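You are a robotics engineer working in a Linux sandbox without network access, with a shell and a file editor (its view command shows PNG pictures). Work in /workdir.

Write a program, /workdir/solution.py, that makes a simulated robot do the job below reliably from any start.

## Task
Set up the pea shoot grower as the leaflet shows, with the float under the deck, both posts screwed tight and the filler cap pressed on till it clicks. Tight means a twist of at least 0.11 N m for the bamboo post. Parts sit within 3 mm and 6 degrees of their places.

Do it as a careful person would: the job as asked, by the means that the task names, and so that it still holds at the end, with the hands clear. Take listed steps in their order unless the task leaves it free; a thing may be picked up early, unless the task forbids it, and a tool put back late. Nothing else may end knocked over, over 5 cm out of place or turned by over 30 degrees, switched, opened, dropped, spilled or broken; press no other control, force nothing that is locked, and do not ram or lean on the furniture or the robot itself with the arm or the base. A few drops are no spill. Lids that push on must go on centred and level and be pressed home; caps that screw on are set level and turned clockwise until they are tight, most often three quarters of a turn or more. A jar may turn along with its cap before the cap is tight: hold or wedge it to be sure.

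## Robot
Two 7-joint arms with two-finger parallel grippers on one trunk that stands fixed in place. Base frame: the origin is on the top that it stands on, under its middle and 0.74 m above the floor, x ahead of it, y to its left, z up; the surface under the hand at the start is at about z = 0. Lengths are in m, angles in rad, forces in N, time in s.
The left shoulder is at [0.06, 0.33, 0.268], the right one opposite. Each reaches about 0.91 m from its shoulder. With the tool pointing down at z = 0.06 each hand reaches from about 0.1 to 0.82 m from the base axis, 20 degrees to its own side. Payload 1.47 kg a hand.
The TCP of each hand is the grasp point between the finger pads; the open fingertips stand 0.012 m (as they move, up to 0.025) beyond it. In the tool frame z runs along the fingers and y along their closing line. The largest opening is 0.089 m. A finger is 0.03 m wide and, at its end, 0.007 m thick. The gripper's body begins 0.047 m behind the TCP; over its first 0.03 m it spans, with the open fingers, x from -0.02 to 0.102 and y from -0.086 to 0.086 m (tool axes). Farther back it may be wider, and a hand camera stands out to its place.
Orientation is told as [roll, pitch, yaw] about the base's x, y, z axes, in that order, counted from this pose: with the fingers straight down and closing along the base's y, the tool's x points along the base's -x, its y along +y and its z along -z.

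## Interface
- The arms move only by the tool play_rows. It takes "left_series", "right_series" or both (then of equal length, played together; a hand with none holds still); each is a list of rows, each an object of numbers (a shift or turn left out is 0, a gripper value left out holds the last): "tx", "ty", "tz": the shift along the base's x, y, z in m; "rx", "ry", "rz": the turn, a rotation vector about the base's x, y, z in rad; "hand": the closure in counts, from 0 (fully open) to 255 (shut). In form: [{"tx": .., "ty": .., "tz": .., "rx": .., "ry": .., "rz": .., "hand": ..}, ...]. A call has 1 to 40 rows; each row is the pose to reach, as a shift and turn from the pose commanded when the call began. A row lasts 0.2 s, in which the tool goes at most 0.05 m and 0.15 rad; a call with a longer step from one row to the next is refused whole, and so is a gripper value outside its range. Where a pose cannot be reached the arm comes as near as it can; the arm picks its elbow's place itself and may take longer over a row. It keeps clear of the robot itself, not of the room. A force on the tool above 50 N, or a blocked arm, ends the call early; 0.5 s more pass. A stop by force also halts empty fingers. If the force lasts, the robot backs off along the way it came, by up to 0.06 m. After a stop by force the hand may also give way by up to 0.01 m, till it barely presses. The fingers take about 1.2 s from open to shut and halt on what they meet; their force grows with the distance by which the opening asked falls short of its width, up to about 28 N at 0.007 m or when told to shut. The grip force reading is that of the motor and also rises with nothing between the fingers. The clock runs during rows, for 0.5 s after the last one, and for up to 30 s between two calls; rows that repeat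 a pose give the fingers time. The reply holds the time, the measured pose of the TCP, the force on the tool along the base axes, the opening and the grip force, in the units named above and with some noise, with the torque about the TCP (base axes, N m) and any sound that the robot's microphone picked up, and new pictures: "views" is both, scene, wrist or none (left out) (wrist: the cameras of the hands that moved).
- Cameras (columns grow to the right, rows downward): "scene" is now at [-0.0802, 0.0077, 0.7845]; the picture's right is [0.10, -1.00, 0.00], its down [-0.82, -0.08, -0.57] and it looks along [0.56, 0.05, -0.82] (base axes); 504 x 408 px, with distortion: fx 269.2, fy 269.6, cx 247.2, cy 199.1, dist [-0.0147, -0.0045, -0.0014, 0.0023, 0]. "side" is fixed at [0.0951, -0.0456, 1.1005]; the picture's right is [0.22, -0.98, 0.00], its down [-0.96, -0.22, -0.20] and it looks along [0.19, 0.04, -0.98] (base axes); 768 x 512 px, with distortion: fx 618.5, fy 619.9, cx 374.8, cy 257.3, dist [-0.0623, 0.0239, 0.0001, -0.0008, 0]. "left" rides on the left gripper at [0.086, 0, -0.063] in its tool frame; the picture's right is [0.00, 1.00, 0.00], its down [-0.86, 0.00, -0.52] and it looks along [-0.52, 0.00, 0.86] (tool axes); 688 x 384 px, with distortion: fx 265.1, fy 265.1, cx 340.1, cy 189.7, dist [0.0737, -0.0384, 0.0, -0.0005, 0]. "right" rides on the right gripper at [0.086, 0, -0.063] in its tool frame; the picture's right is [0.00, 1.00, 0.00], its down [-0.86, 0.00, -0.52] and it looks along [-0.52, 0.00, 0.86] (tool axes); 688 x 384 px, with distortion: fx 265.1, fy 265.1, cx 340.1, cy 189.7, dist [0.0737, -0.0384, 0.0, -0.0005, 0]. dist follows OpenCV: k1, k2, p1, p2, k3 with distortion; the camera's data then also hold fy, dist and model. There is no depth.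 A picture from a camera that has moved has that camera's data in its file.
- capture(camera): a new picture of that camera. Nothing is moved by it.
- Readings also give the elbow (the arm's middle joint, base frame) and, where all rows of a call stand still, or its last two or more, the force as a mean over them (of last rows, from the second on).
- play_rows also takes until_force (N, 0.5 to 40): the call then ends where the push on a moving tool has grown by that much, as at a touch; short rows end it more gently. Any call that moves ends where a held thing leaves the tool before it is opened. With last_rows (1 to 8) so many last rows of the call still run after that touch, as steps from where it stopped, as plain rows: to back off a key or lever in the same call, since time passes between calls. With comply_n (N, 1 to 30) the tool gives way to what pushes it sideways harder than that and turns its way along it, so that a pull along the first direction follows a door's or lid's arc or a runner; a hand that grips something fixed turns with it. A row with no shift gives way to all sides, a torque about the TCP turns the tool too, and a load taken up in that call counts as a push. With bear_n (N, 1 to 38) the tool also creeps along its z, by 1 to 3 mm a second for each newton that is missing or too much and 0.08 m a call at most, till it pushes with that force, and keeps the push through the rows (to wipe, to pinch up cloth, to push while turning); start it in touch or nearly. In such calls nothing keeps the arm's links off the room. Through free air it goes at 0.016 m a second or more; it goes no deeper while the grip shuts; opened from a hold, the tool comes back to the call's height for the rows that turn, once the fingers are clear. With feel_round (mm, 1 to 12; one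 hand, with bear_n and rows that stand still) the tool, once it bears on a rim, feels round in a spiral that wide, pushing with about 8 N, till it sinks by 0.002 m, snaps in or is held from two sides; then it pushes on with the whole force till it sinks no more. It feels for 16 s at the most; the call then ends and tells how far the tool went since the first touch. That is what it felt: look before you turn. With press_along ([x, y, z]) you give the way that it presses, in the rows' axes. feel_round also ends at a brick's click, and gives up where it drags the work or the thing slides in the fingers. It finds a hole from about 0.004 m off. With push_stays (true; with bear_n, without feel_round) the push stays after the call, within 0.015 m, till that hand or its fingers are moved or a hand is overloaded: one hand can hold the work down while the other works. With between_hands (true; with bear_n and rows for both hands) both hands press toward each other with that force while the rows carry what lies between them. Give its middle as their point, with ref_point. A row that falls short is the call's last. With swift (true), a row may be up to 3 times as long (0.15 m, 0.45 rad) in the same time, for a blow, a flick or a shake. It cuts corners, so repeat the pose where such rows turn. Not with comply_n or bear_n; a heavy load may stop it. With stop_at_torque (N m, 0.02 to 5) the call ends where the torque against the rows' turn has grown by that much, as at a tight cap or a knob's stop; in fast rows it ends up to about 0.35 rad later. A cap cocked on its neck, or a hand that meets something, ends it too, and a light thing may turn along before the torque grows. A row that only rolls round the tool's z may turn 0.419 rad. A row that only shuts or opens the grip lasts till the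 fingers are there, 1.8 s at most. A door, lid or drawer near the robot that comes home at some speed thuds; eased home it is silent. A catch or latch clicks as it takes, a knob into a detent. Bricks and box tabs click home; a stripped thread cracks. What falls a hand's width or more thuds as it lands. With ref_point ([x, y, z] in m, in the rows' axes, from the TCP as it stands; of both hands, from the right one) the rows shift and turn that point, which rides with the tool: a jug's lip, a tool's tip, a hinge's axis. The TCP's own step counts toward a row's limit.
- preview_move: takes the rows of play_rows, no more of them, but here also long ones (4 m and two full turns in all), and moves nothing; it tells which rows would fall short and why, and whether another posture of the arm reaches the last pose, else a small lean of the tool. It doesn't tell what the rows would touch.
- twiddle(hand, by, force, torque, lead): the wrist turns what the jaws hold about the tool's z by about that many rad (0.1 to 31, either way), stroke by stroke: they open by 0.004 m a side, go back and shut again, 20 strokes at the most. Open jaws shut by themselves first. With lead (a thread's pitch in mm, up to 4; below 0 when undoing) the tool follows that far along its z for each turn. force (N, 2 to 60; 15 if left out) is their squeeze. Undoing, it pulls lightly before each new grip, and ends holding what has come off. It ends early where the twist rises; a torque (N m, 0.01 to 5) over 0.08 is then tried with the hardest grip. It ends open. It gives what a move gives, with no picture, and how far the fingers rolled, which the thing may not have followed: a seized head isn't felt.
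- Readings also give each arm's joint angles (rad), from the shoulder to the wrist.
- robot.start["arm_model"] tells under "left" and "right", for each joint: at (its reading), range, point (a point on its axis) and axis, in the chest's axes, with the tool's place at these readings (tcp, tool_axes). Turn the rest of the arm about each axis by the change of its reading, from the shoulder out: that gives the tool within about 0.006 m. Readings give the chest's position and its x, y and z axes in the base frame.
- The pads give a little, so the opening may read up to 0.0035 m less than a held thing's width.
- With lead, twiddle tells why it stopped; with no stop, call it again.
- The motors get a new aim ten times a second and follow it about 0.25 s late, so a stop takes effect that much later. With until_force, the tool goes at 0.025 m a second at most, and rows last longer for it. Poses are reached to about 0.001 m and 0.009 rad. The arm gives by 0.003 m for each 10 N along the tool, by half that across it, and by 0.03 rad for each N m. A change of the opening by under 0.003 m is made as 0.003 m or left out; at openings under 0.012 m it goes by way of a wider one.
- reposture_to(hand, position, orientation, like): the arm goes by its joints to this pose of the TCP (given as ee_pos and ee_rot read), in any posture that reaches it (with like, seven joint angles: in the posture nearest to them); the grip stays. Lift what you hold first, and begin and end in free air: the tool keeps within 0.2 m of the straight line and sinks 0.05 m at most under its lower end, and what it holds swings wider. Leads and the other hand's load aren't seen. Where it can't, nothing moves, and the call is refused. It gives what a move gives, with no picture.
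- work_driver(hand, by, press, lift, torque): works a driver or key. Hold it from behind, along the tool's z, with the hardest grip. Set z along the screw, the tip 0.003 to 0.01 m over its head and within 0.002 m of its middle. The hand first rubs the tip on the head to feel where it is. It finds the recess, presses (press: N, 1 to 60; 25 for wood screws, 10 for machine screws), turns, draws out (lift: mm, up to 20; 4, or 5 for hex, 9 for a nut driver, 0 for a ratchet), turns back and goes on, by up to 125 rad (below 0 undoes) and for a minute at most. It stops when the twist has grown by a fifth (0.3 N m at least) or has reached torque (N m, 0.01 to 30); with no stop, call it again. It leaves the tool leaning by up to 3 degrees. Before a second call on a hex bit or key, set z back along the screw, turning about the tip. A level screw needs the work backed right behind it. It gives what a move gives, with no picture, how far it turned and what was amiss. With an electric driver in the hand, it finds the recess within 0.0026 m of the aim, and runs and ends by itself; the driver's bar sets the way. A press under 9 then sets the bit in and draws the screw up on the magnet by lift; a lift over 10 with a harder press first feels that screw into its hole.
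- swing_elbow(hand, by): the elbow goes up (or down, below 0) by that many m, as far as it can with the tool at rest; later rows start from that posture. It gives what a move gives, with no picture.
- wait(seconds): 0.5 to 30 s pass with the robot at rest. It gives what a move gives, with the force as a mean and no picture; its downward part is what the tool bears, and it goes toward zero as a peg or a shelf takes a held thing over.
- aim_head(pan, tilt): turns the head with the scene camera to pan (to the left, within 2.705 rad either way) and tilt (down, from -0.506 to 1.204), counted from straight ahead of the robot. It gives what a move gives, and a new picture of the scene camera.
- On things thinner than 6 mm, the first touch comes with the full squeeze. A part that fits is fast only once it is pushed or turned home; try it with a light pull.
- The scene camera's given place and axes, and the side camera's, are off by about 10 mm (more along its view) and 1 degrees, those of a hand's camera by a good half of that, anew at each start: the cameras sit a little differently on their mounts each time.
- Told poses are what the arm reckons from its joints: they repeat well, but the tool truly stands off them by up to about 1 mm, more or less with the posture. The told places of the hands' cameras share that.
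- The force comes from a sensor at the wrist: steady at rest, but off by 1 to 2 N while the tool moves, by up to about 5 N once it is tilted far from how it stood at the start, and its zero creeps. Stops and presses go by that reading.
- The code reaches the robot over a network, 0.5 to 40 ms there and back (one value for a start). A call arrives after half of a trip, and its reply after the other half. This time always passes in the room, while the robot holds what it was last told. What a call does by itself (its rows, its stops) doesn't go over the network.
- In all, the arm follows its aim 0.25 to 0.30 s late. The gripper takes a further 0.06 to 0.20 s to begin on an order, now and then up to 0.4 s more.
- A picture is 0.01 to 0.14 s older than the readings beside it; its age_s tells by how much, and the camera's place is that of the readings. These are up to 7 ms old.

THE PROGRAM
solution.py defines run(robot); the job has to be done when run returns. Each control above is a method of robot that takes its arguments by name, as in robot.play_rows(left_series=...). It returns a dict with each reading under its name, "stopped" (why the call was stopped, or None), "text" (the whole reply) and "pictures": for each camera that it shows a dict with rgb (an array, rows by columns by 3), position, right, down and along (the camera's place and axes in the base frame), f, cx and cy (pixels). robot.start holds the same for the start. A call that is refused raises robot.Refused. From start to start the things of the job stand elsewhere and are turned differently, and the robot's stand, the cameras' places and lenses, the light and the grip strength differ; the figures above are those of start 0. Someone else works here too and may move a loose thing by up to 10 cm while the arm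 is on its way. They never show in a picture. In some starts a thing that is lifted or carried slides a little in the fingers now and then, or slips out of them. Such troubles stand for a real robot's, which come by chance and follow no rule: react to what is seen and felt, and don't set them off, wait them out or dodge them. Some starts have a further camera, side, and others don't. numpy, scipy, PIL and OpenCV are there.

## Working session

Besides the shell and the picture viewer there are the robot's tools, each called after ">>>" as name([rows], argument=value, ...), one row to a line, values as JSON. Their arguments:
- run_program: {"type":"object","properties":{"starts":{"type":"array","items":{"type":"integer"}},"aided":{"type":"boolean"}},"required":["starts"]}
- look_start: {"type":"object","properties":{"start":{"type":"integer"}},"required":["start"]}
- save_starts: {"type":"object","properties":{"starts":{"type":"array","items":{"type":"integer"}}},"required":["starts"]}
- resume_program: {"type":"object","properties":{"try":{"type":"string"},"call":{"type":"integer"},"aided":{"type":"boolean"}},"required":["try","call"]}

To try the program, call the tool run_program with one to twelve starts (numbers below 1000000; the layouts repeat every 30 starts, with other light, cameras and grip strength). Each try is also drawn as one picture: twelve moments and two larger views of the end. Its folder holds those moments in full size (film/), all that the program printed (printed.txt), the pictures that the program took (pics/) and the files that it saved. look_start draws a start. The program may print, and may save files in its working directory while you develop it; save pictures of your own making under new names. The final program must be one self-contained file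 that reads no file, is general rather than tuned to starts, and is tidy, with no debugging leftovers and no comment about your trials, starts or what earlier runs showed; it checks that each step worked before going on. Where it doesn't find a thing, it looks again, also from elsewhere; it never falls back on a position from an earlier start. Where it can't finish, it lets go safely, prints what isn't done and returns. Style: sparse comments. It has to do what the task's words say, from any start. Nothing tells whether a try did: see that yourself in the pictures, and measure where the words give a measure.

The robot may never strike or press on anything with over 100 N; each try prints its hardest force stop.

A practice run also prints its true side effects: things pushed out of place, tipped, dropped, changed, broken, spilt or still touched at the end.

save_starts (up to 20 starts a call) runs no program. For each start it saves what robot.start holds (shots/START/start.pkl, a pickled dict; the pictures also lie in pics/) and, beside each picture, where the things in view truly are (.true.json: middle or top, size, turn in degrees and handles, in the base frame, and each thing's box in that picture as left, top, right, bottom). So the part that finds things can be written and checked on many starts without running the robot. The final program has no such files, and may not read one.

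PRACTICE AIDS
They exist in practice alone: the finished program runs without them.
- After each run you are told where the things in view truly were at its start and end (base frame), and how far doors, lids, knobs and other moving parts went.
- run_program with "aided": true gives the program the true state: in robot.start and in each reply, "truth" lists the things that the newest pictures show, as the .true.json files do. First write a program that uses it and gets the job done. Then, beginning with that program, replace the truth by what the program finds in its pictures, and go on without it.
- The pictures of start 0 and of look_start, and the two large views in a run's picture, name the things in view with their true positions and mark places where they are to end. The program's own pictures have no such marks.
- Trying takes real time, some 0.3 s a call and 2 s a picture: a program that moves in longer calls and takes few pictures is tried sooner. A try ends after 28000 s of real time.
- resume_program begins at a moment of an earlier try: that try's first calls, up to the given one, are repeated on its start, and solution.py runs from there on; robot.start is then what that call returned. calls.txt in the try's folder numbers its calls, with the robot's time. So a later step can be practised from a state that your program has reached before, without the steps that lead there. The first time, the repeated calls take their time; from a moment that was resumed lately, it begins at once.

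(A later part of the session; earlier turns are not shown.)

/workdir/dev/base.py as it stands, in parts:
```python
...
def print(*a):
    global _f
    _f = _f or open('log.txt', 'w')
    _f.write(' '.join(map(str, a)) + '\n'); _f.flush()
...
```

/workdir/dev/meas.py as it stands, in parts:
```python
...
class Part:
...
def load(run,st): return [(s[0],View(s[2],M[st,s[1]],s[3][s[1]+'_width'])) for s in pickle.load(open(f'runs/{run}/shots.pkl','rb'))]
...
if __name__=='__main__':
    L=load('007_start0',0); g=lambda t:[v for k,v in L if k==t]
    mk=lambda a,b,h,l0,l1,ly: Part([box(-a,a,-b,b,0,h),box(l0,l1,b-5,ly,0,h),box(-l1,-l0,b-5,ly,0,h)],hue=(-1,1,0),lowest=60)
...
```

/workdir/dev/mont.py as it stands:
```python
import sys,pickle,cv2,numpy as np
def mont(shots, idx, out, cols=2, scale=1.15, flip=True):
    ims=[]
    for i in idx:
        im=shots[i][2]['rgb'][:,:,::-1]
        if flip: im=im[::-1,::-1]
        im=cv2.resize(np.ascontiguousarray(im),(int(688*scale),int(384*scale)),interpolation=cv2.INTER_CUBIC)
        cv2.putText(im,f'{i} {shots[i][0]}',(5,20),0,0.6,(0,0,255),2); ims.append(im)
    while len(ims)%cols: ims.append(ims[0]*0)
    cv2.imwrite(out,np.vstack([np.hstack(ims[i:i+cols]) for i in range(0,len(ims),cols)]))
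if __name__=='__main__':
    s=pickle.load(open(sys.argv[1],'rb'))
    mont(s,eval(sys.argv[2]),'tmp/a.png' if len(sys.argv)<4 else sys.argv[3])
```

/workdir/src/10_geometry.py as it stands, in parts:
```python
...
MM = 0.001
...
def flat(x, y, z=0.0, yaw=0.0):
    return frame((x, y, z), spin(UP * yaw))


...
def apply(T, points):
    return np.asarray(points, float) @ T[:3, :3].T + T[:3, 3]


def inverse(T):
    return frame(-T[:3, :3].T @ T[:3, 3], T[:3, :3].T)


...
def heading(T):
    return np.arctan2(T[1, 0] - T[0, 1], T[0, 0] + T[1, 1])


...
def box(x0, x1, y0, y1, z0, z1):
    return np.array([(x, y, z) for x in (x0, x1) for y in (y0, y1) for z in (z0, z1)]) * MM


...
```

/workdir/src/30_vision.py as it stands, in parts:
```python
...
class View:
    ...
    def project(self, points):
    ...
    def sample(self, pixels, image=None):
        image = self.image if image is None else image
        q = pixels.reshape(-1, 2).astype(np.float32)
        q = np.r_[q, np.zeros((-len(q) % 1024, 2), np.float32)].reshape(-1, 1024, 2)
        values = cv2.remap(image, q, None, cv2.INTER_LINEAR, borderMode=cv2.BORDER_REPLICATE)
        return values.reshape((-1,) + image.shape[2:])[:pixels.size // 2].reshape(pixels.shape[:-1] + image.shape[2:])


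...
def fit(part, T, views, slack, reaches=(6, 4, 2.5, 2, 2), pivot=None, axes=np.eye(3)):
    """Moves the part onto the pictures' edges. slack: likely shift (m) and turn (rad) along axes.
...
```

View /workdir/tmp/a.png

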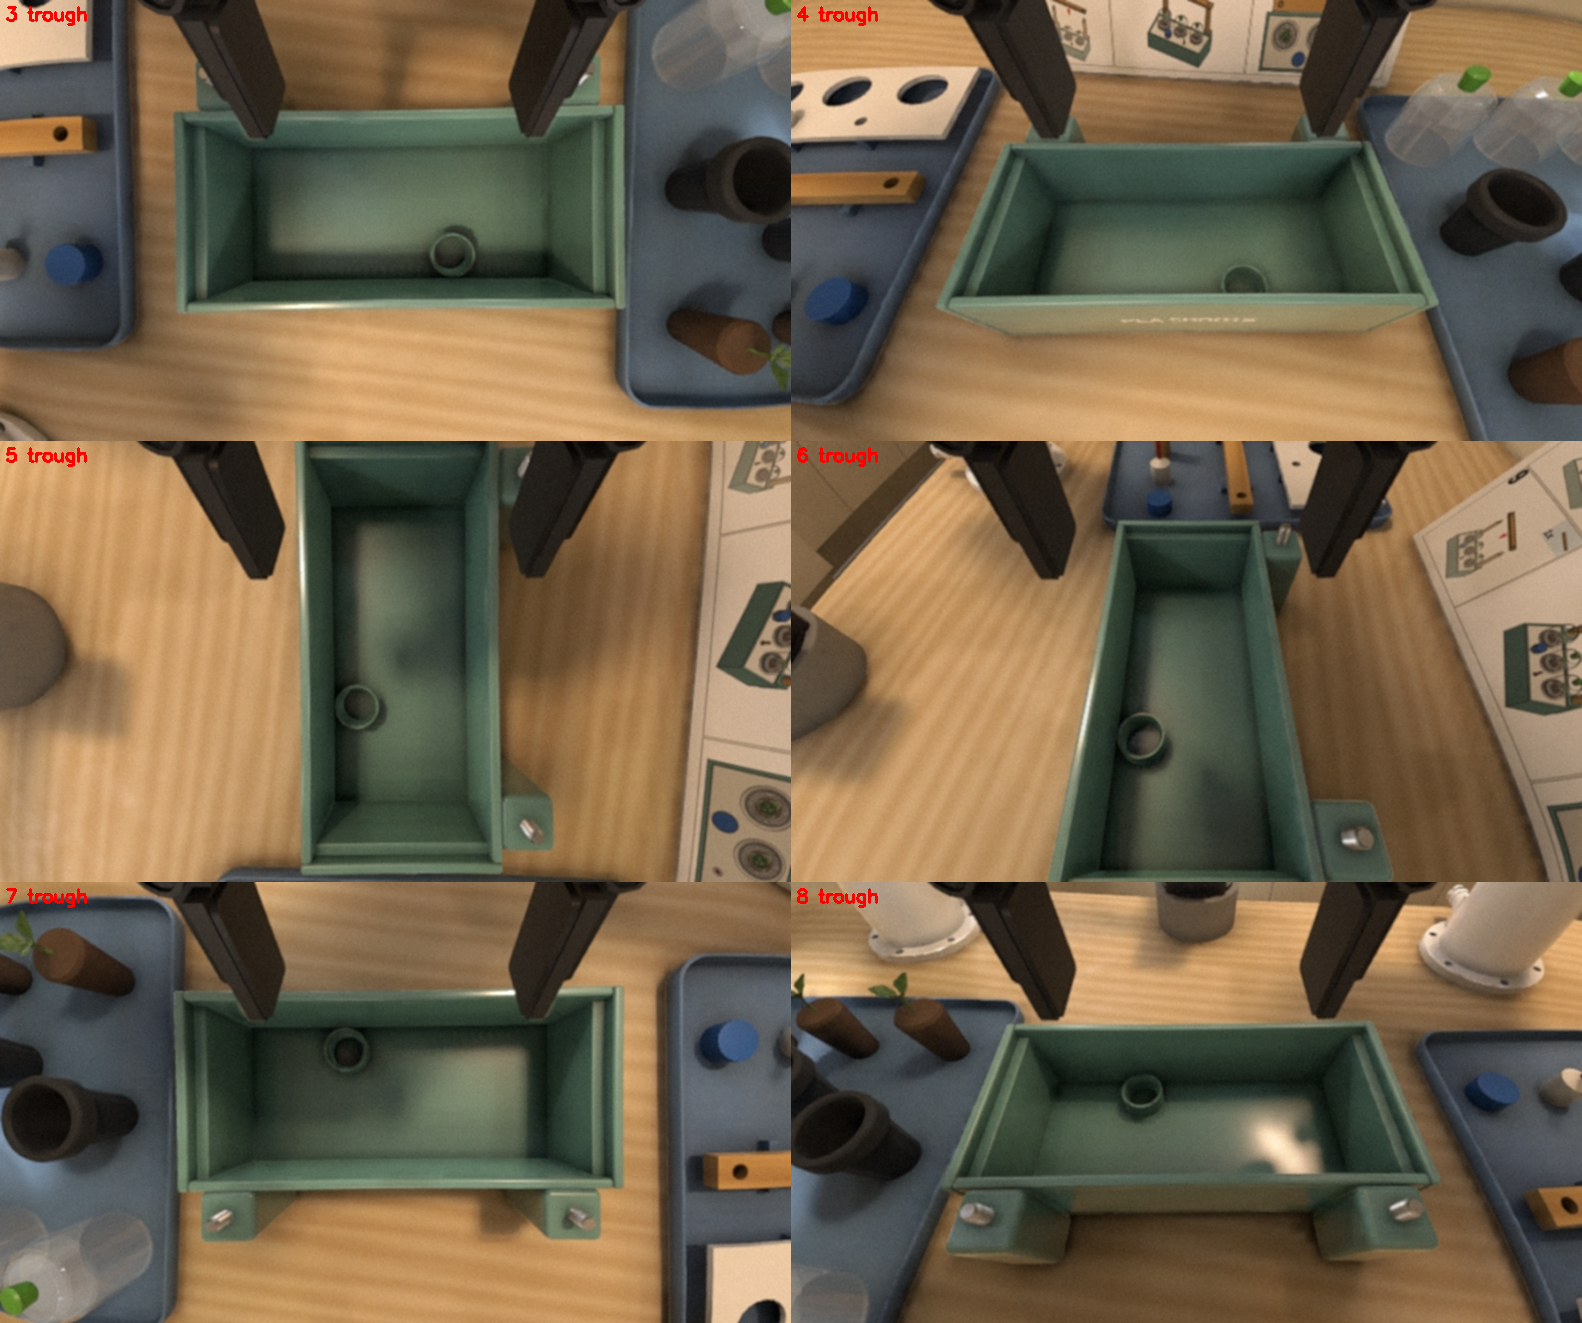

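View /workdir/tmp/b.png

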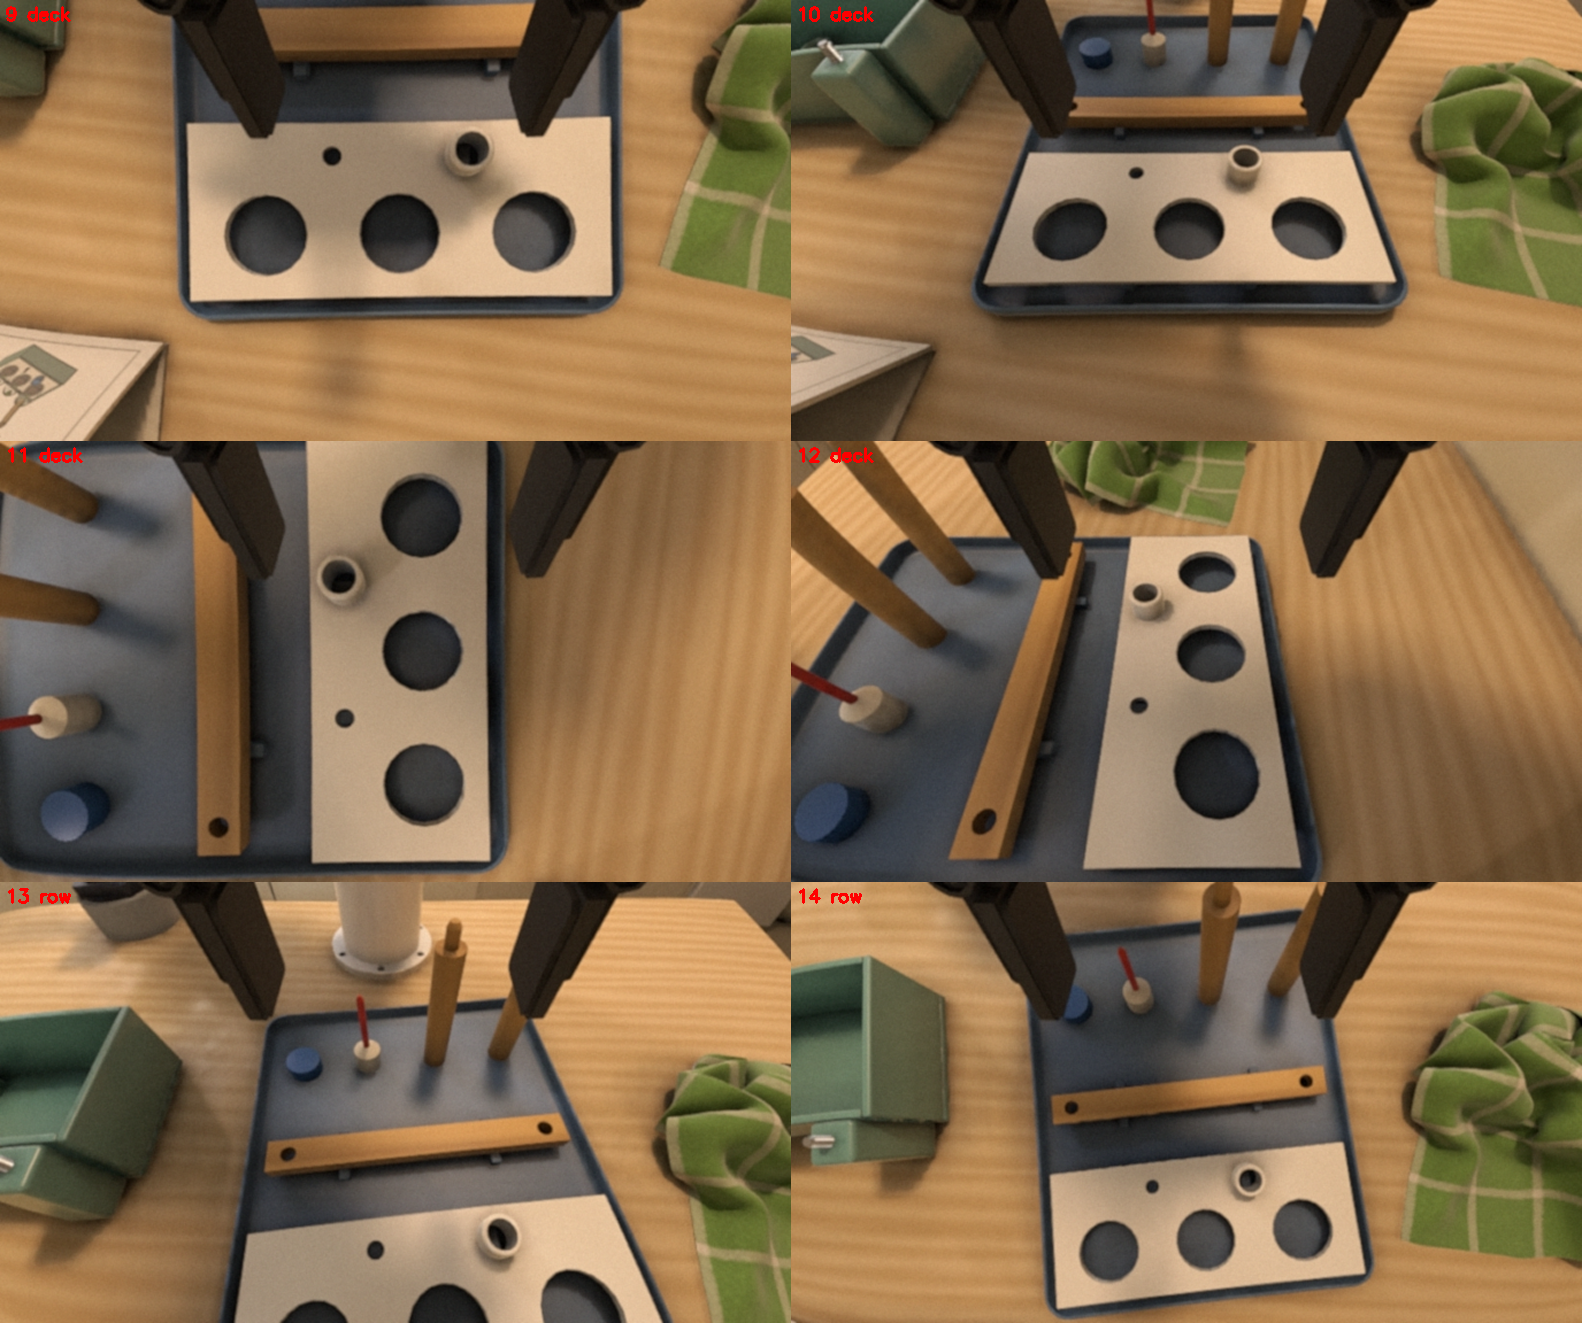

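```bash
cd /workdir; cat > tmp/m1.py <<'E'
import sys; sys.path.insert(0,'dev')
from meas import *
L=load('007_start0',0); g=lambda t:[v for k,v in L if k==t]
tr=Part([box(-127.7,127.7,-57.7,57.7,0,70),box(85,115,53,87.7,0,70),box(-115,-85,53,87.7,0,70)],hue=(-1,1,0),lowest=60)
T,q=fit(tr,flat(0.315,0.0187,0,np.radians(-85)),g('trough'),[.005,.005,0,0,0,.05]); print(T[:3,3]*1000,np.degrees(heading(T)),q)
def rect(v,T,z,xr,yr,res,grid=5):
    xs=np.arange(xr[0],xr[1],res); ys=np.arange(yr[1],yr[0],-res)
    P=np.stack(np.broadcast_arrays(xs[None],ys[:,None],z),-1)*MM
    im=v.sample(v.project(apply(T,P)),v.rgb.astype(np.float32))[:,:,::-1]
    im=np.ascontiguousarray(np.clip((im-im.min())/(np.percentile(im,99.5)-im.min())*255,0,255).astype(np.uint8)); ov=im.copy()
    for x in range(int(np.ceil(xr[0]/grid))*grid,int(xr[1]),grid):
        u=int(round((x-xr[0])/res)); cv2.line(ov,(u,0),(u,9999),(0,0,255),1); cv2.putText(im,str(x),(u+1,10),0,0.35,(0,255,255),1)
    for y in range(int(np.ceil(yr[0]/grid))*grid,int(yr[1]),grid):
        u=int(round((yr[1]-y)/res)); cv2.line(ov,(0,u),(9999,u),(0,0,255),1); cv2.putText(im,str(y),(0,u-1),0,0.35,(0,255,255),1)
    return cv2.addWeighted(im,0.75,ov,0.25,0)
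V=g('trough')
r1=[rect(V[i],T,70,(80,120),(53,93),0.13) for i in (2,3,4,5)]+[rect(V[4],T,70,(-120,-80),(53,93),0.13)]
r2=[rect(V[i],T,86,(80,120),(53,93),0.13) for i in (2,3,4,5)]+[rect(V[4],T,86,(-120,-80),(53,93),0.13)]
r3=[rect(V[i],T,16,(19,59),(-52,-12),0.13) for i in (0,2,3,4,5)]
r4=[rect(V[i],T,70,(95,135),(-62,-22),0.13) for i in (0,1,2,4,5)]
cv2.imwrite('tmp/a.png',np.vstack([np.hstack(r) for r in (r1,r2,r3,r4)]))
for v in V: print(apply(inverse(T),v.eye)*1000)
E
python3 tmp/m1.py
```

```text
[315.46  19.95   0.  ] -84.67335297337019 0.7718391418457031
[  1.25  -6.71 248.11]
[   0.02 -102.55  227.9 ]
[  6.15   2.04 248.01]
[104.57   1.53 227.98]
[ -1.72   7.58 248.54]
[  0.76 103.55 228.1 ]
```

View /workdir/tmp/a.png

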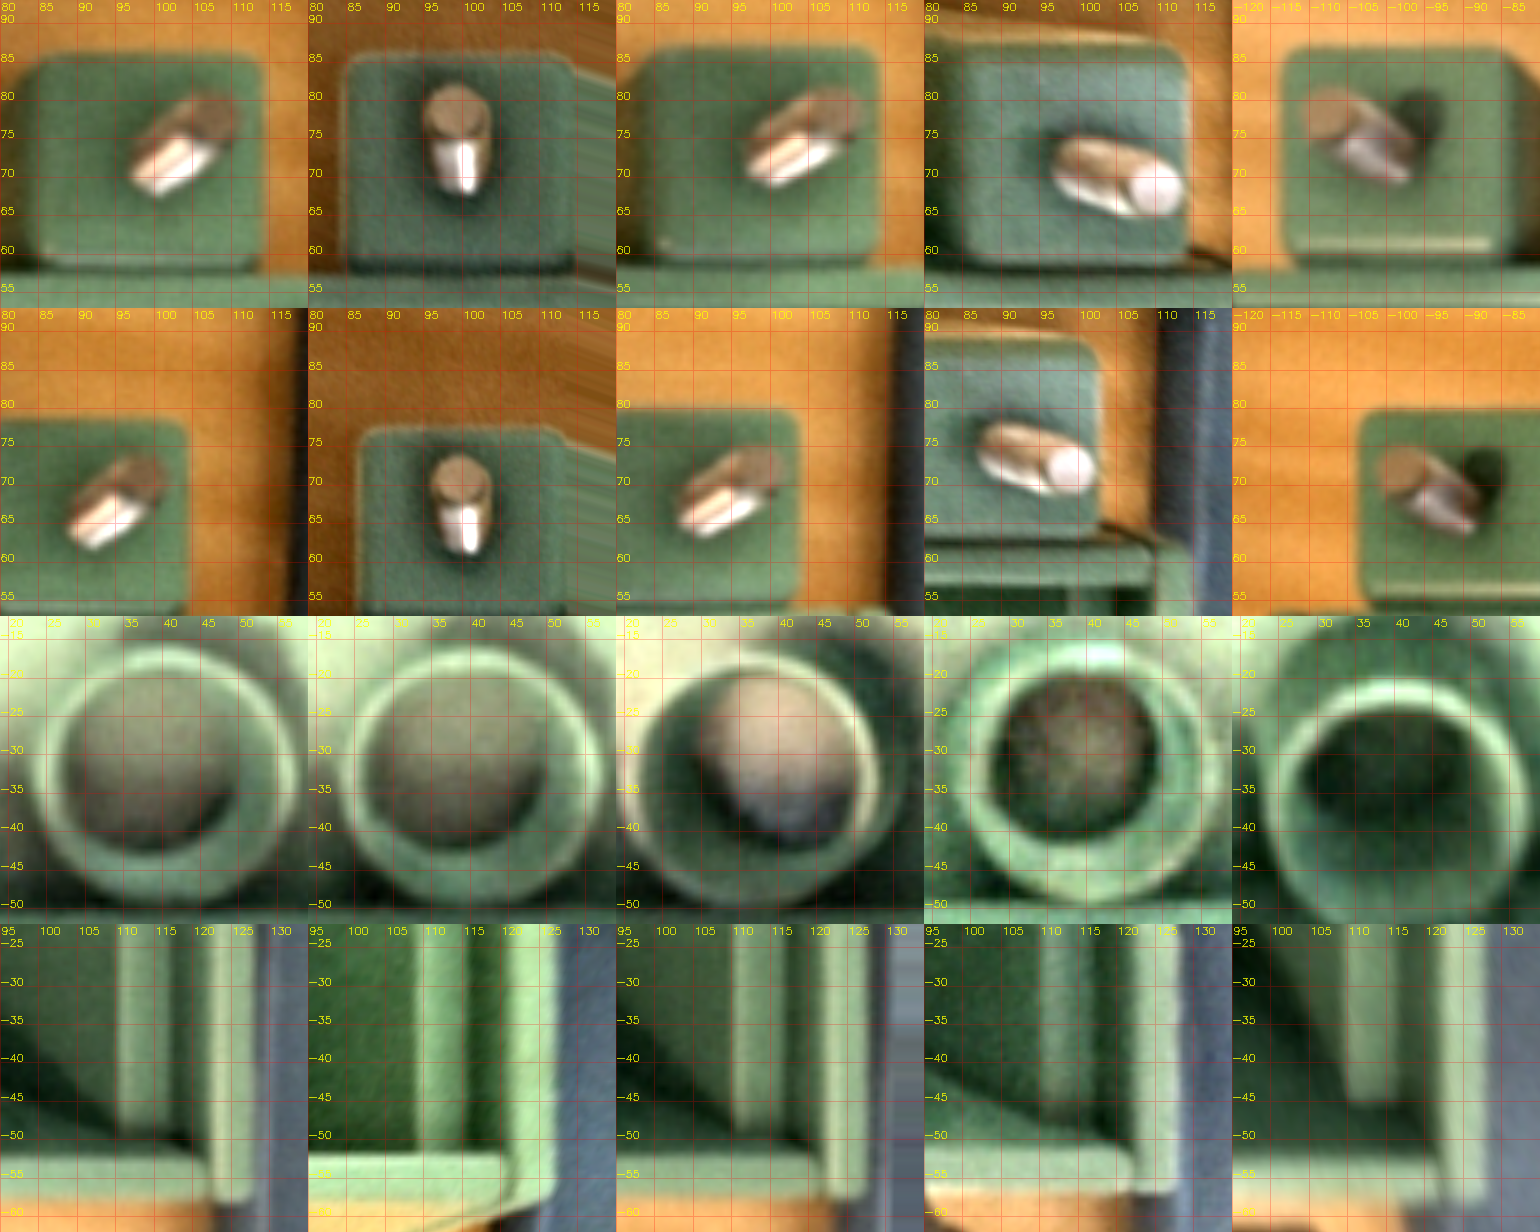

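```bash
cd /workdir; cat > tmp/m2.py <<'E'
exec(open('tmp/m1.py').read().split("V=g('trough')")[0])
dk=Part([box(-120.8,120.8,-50.8,50.8,0,4)],[(k*77.5,14,23.3,0,4) for k in(-1,0,1)]+[(38.9,-32.3,5.5,0,4)],hue=(1,0.5,0))
V=g('deck')+g('row')
T,q=fit(dk,flat(0.446,0.377,0.02,np.radians(-84)),V,[.005,.005,0,0,0,.05]); print(T[:3,3]*1000,np.degrees(heading(T)),q)
r1=[rect(V[i],T,22,(-59,-19),(-52,-12),0.13) for i in range(5)]
r2=[rect(V[i],T,4,(-59,-19),(-52,-12),0.13) for i in range(5)]
r3=[rect(V[i],T,4,(19,59),(-52,-12),0.13) for i in range(5)]
cv2.imwrite('tmp/a.png',np.vstack([np.hstack(r) for r in (r1,r2,r3)]))
for v in V: print(apply(inverse(T),v.eye)*1000)
E
python3 tmp/m2.py
```

```text
[315.46  19.95   0.  ] -84.67335297337019 0.7718391418457031
[446.74 377.24  20.  ] -84.11332162336431 0.9116660356521606
[ -1.18   7.54 182.78]
[ -2.16 113.25 179.17]
[  6.15   1.13 182.33]
[113.18   1.34 178.59]
[ 24.98  -9.57 221.31]
[  1.24 -70.97 260.56]
```

View /workdir/tmp/a.png

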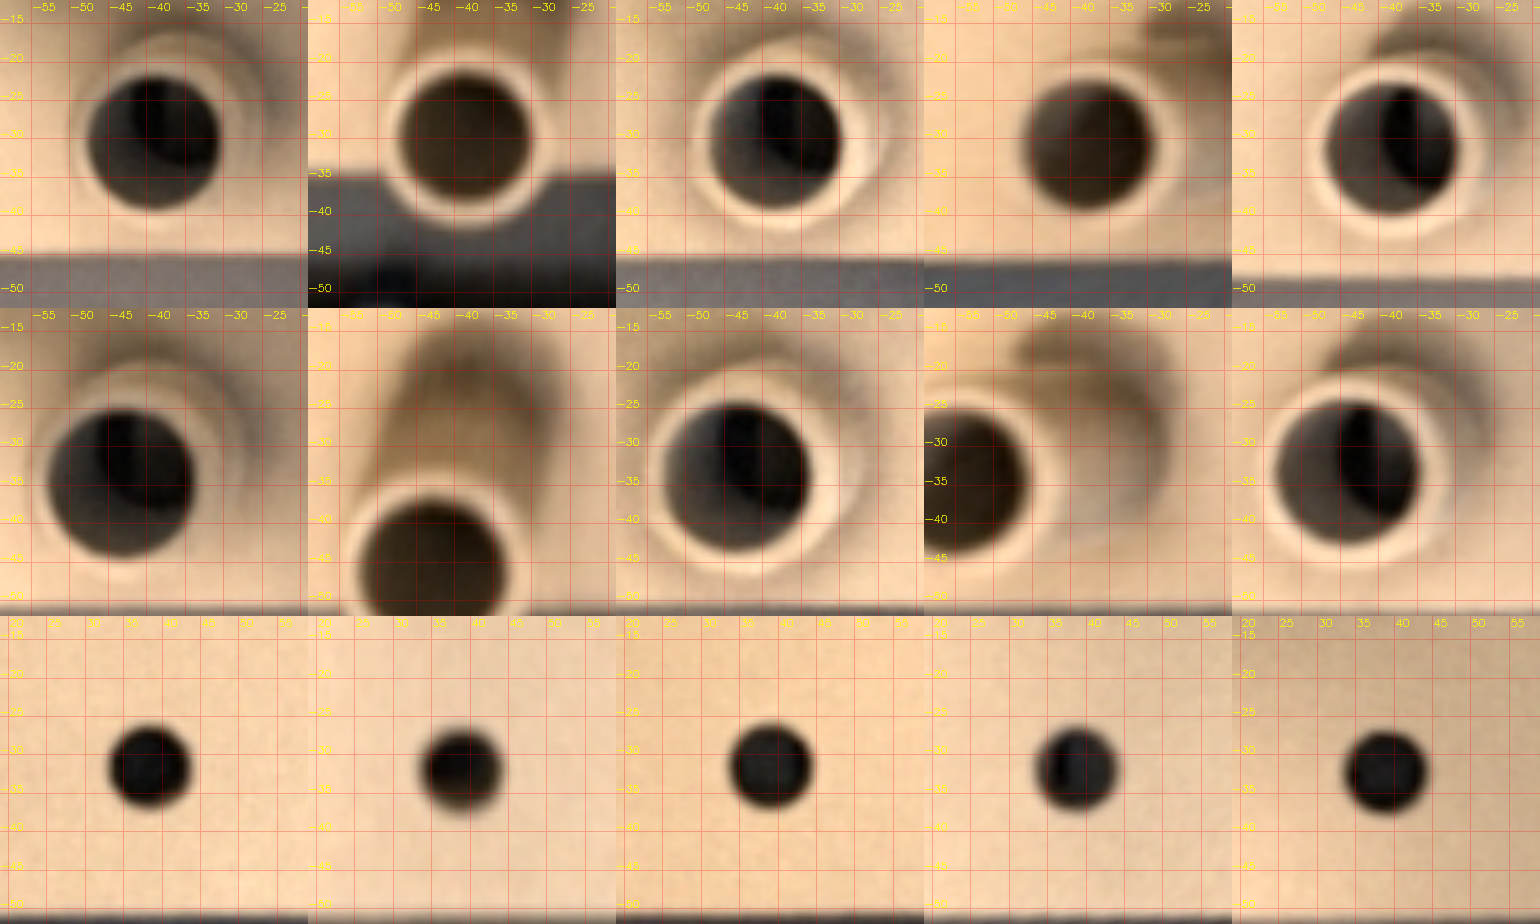

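```bash
cd /workdir; python3 - <<'E'
import sys,pickle; sys.path.insert(0,'dev')
from mont import mont
S=[]
for st in (0,7,24):
    s=pickle.load(open(f'runs/006_start{st}/shots.pkl','rb')); S+=[s[0],s[19]]
mont(S,range(6),'tmp/a.png',scale=1.0)
s=pickle.load(open(f'runs/007_start0/shots.pkl','rb'))
for x in s[3:12]: print(x[3]['left_ee_pos'],x[3]['left_ee_rot'])
print(s[3][3]['text'])
print(pickle.load(open('shots/0/start.pkl','rb'))['arm_model']['left']['range'])
E
```

```text
[0.3557, 0.0223, 0.1412] [0.0, 0.544, 0.084]
[0.3084, 0.0185, 0.1611] [-0.007, 0.002, 0.085]
[0.3111, 0.0607, 0.1409] [0.007, 0.545, 1.658]
[0.3158, 0.0112, 0.1618] [-0.005, -0.002, 1.665]
[0.2744, 0.0163, 0.1415] [0.003, 0.548, -3.051]
[0.3217, 0.0184, 0.1616] [-0.003, 0.0, -3.056]
[0.4051, 0.3728, 0.0962] [0.0, 0.539, -3.047]
[0.4632, 0.3789, 0.1318] [0.0, 0.007, -3.039]
[0.4419, 0.4179, 0.0956] [-0.002, 0.545, 1.667]
t: 42.0
left_ee_pos: [0.3557, 0.0223, 0.1412]
left_ee_rot: [0.0, 0.544, 0.084]
left_contact_force: [0.2, 0.6, -0.6]
left_mean force: [0.3, 0.42, -0.53]
left_torque: [-0.09, 0.07, 0.03]
left_width: 0.0888
left_gripper_force: 0.0
left_joint angles: [0.55, 0.279, 0.08, 1.957, 0.333, 1.347, -2.574]
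left_elbow: [0.1691, 0.2579, 0.535]
right_ee_pos: [0.3596, -0.3994, 0.3302]
right_ee_rot: [0.002, -0.005, -0.6]
right_contact_force: [-0.3, 0.3, 0.0]
right_mean force: [-0.38, 0.32, -0.03]
right_torque: [-0.04, -0.05, 0.01]
right_width: 0.0888
right_gripper_force: 0.0
right_joint angles: [0.955, -0.934, -0.719, 2.236, -0.565, 1.676, -2.136]
right_elbow: [-0.034, -0.5231, 0.4738]
left joints allow a turn about the tool's z of: [0.524, -5.76]
chest position: [-0.0, -0.0001, 0.2681]
chest axes: [[1.0, 0.0, 0.0], [0.0, 1.0, 0.0], [0.0, 0.0, 1.0]]
head pan, tilt: [0.096, 0.969]
[[-3.05433, 3.05433], [-2.02458, 2.05949], [-3.05433, 3.05433], [-0.05236, 3.15905], [-3.05433, 3.05433], [-1.65806, 3.10669], [-3.05433, 3.05433]]
```

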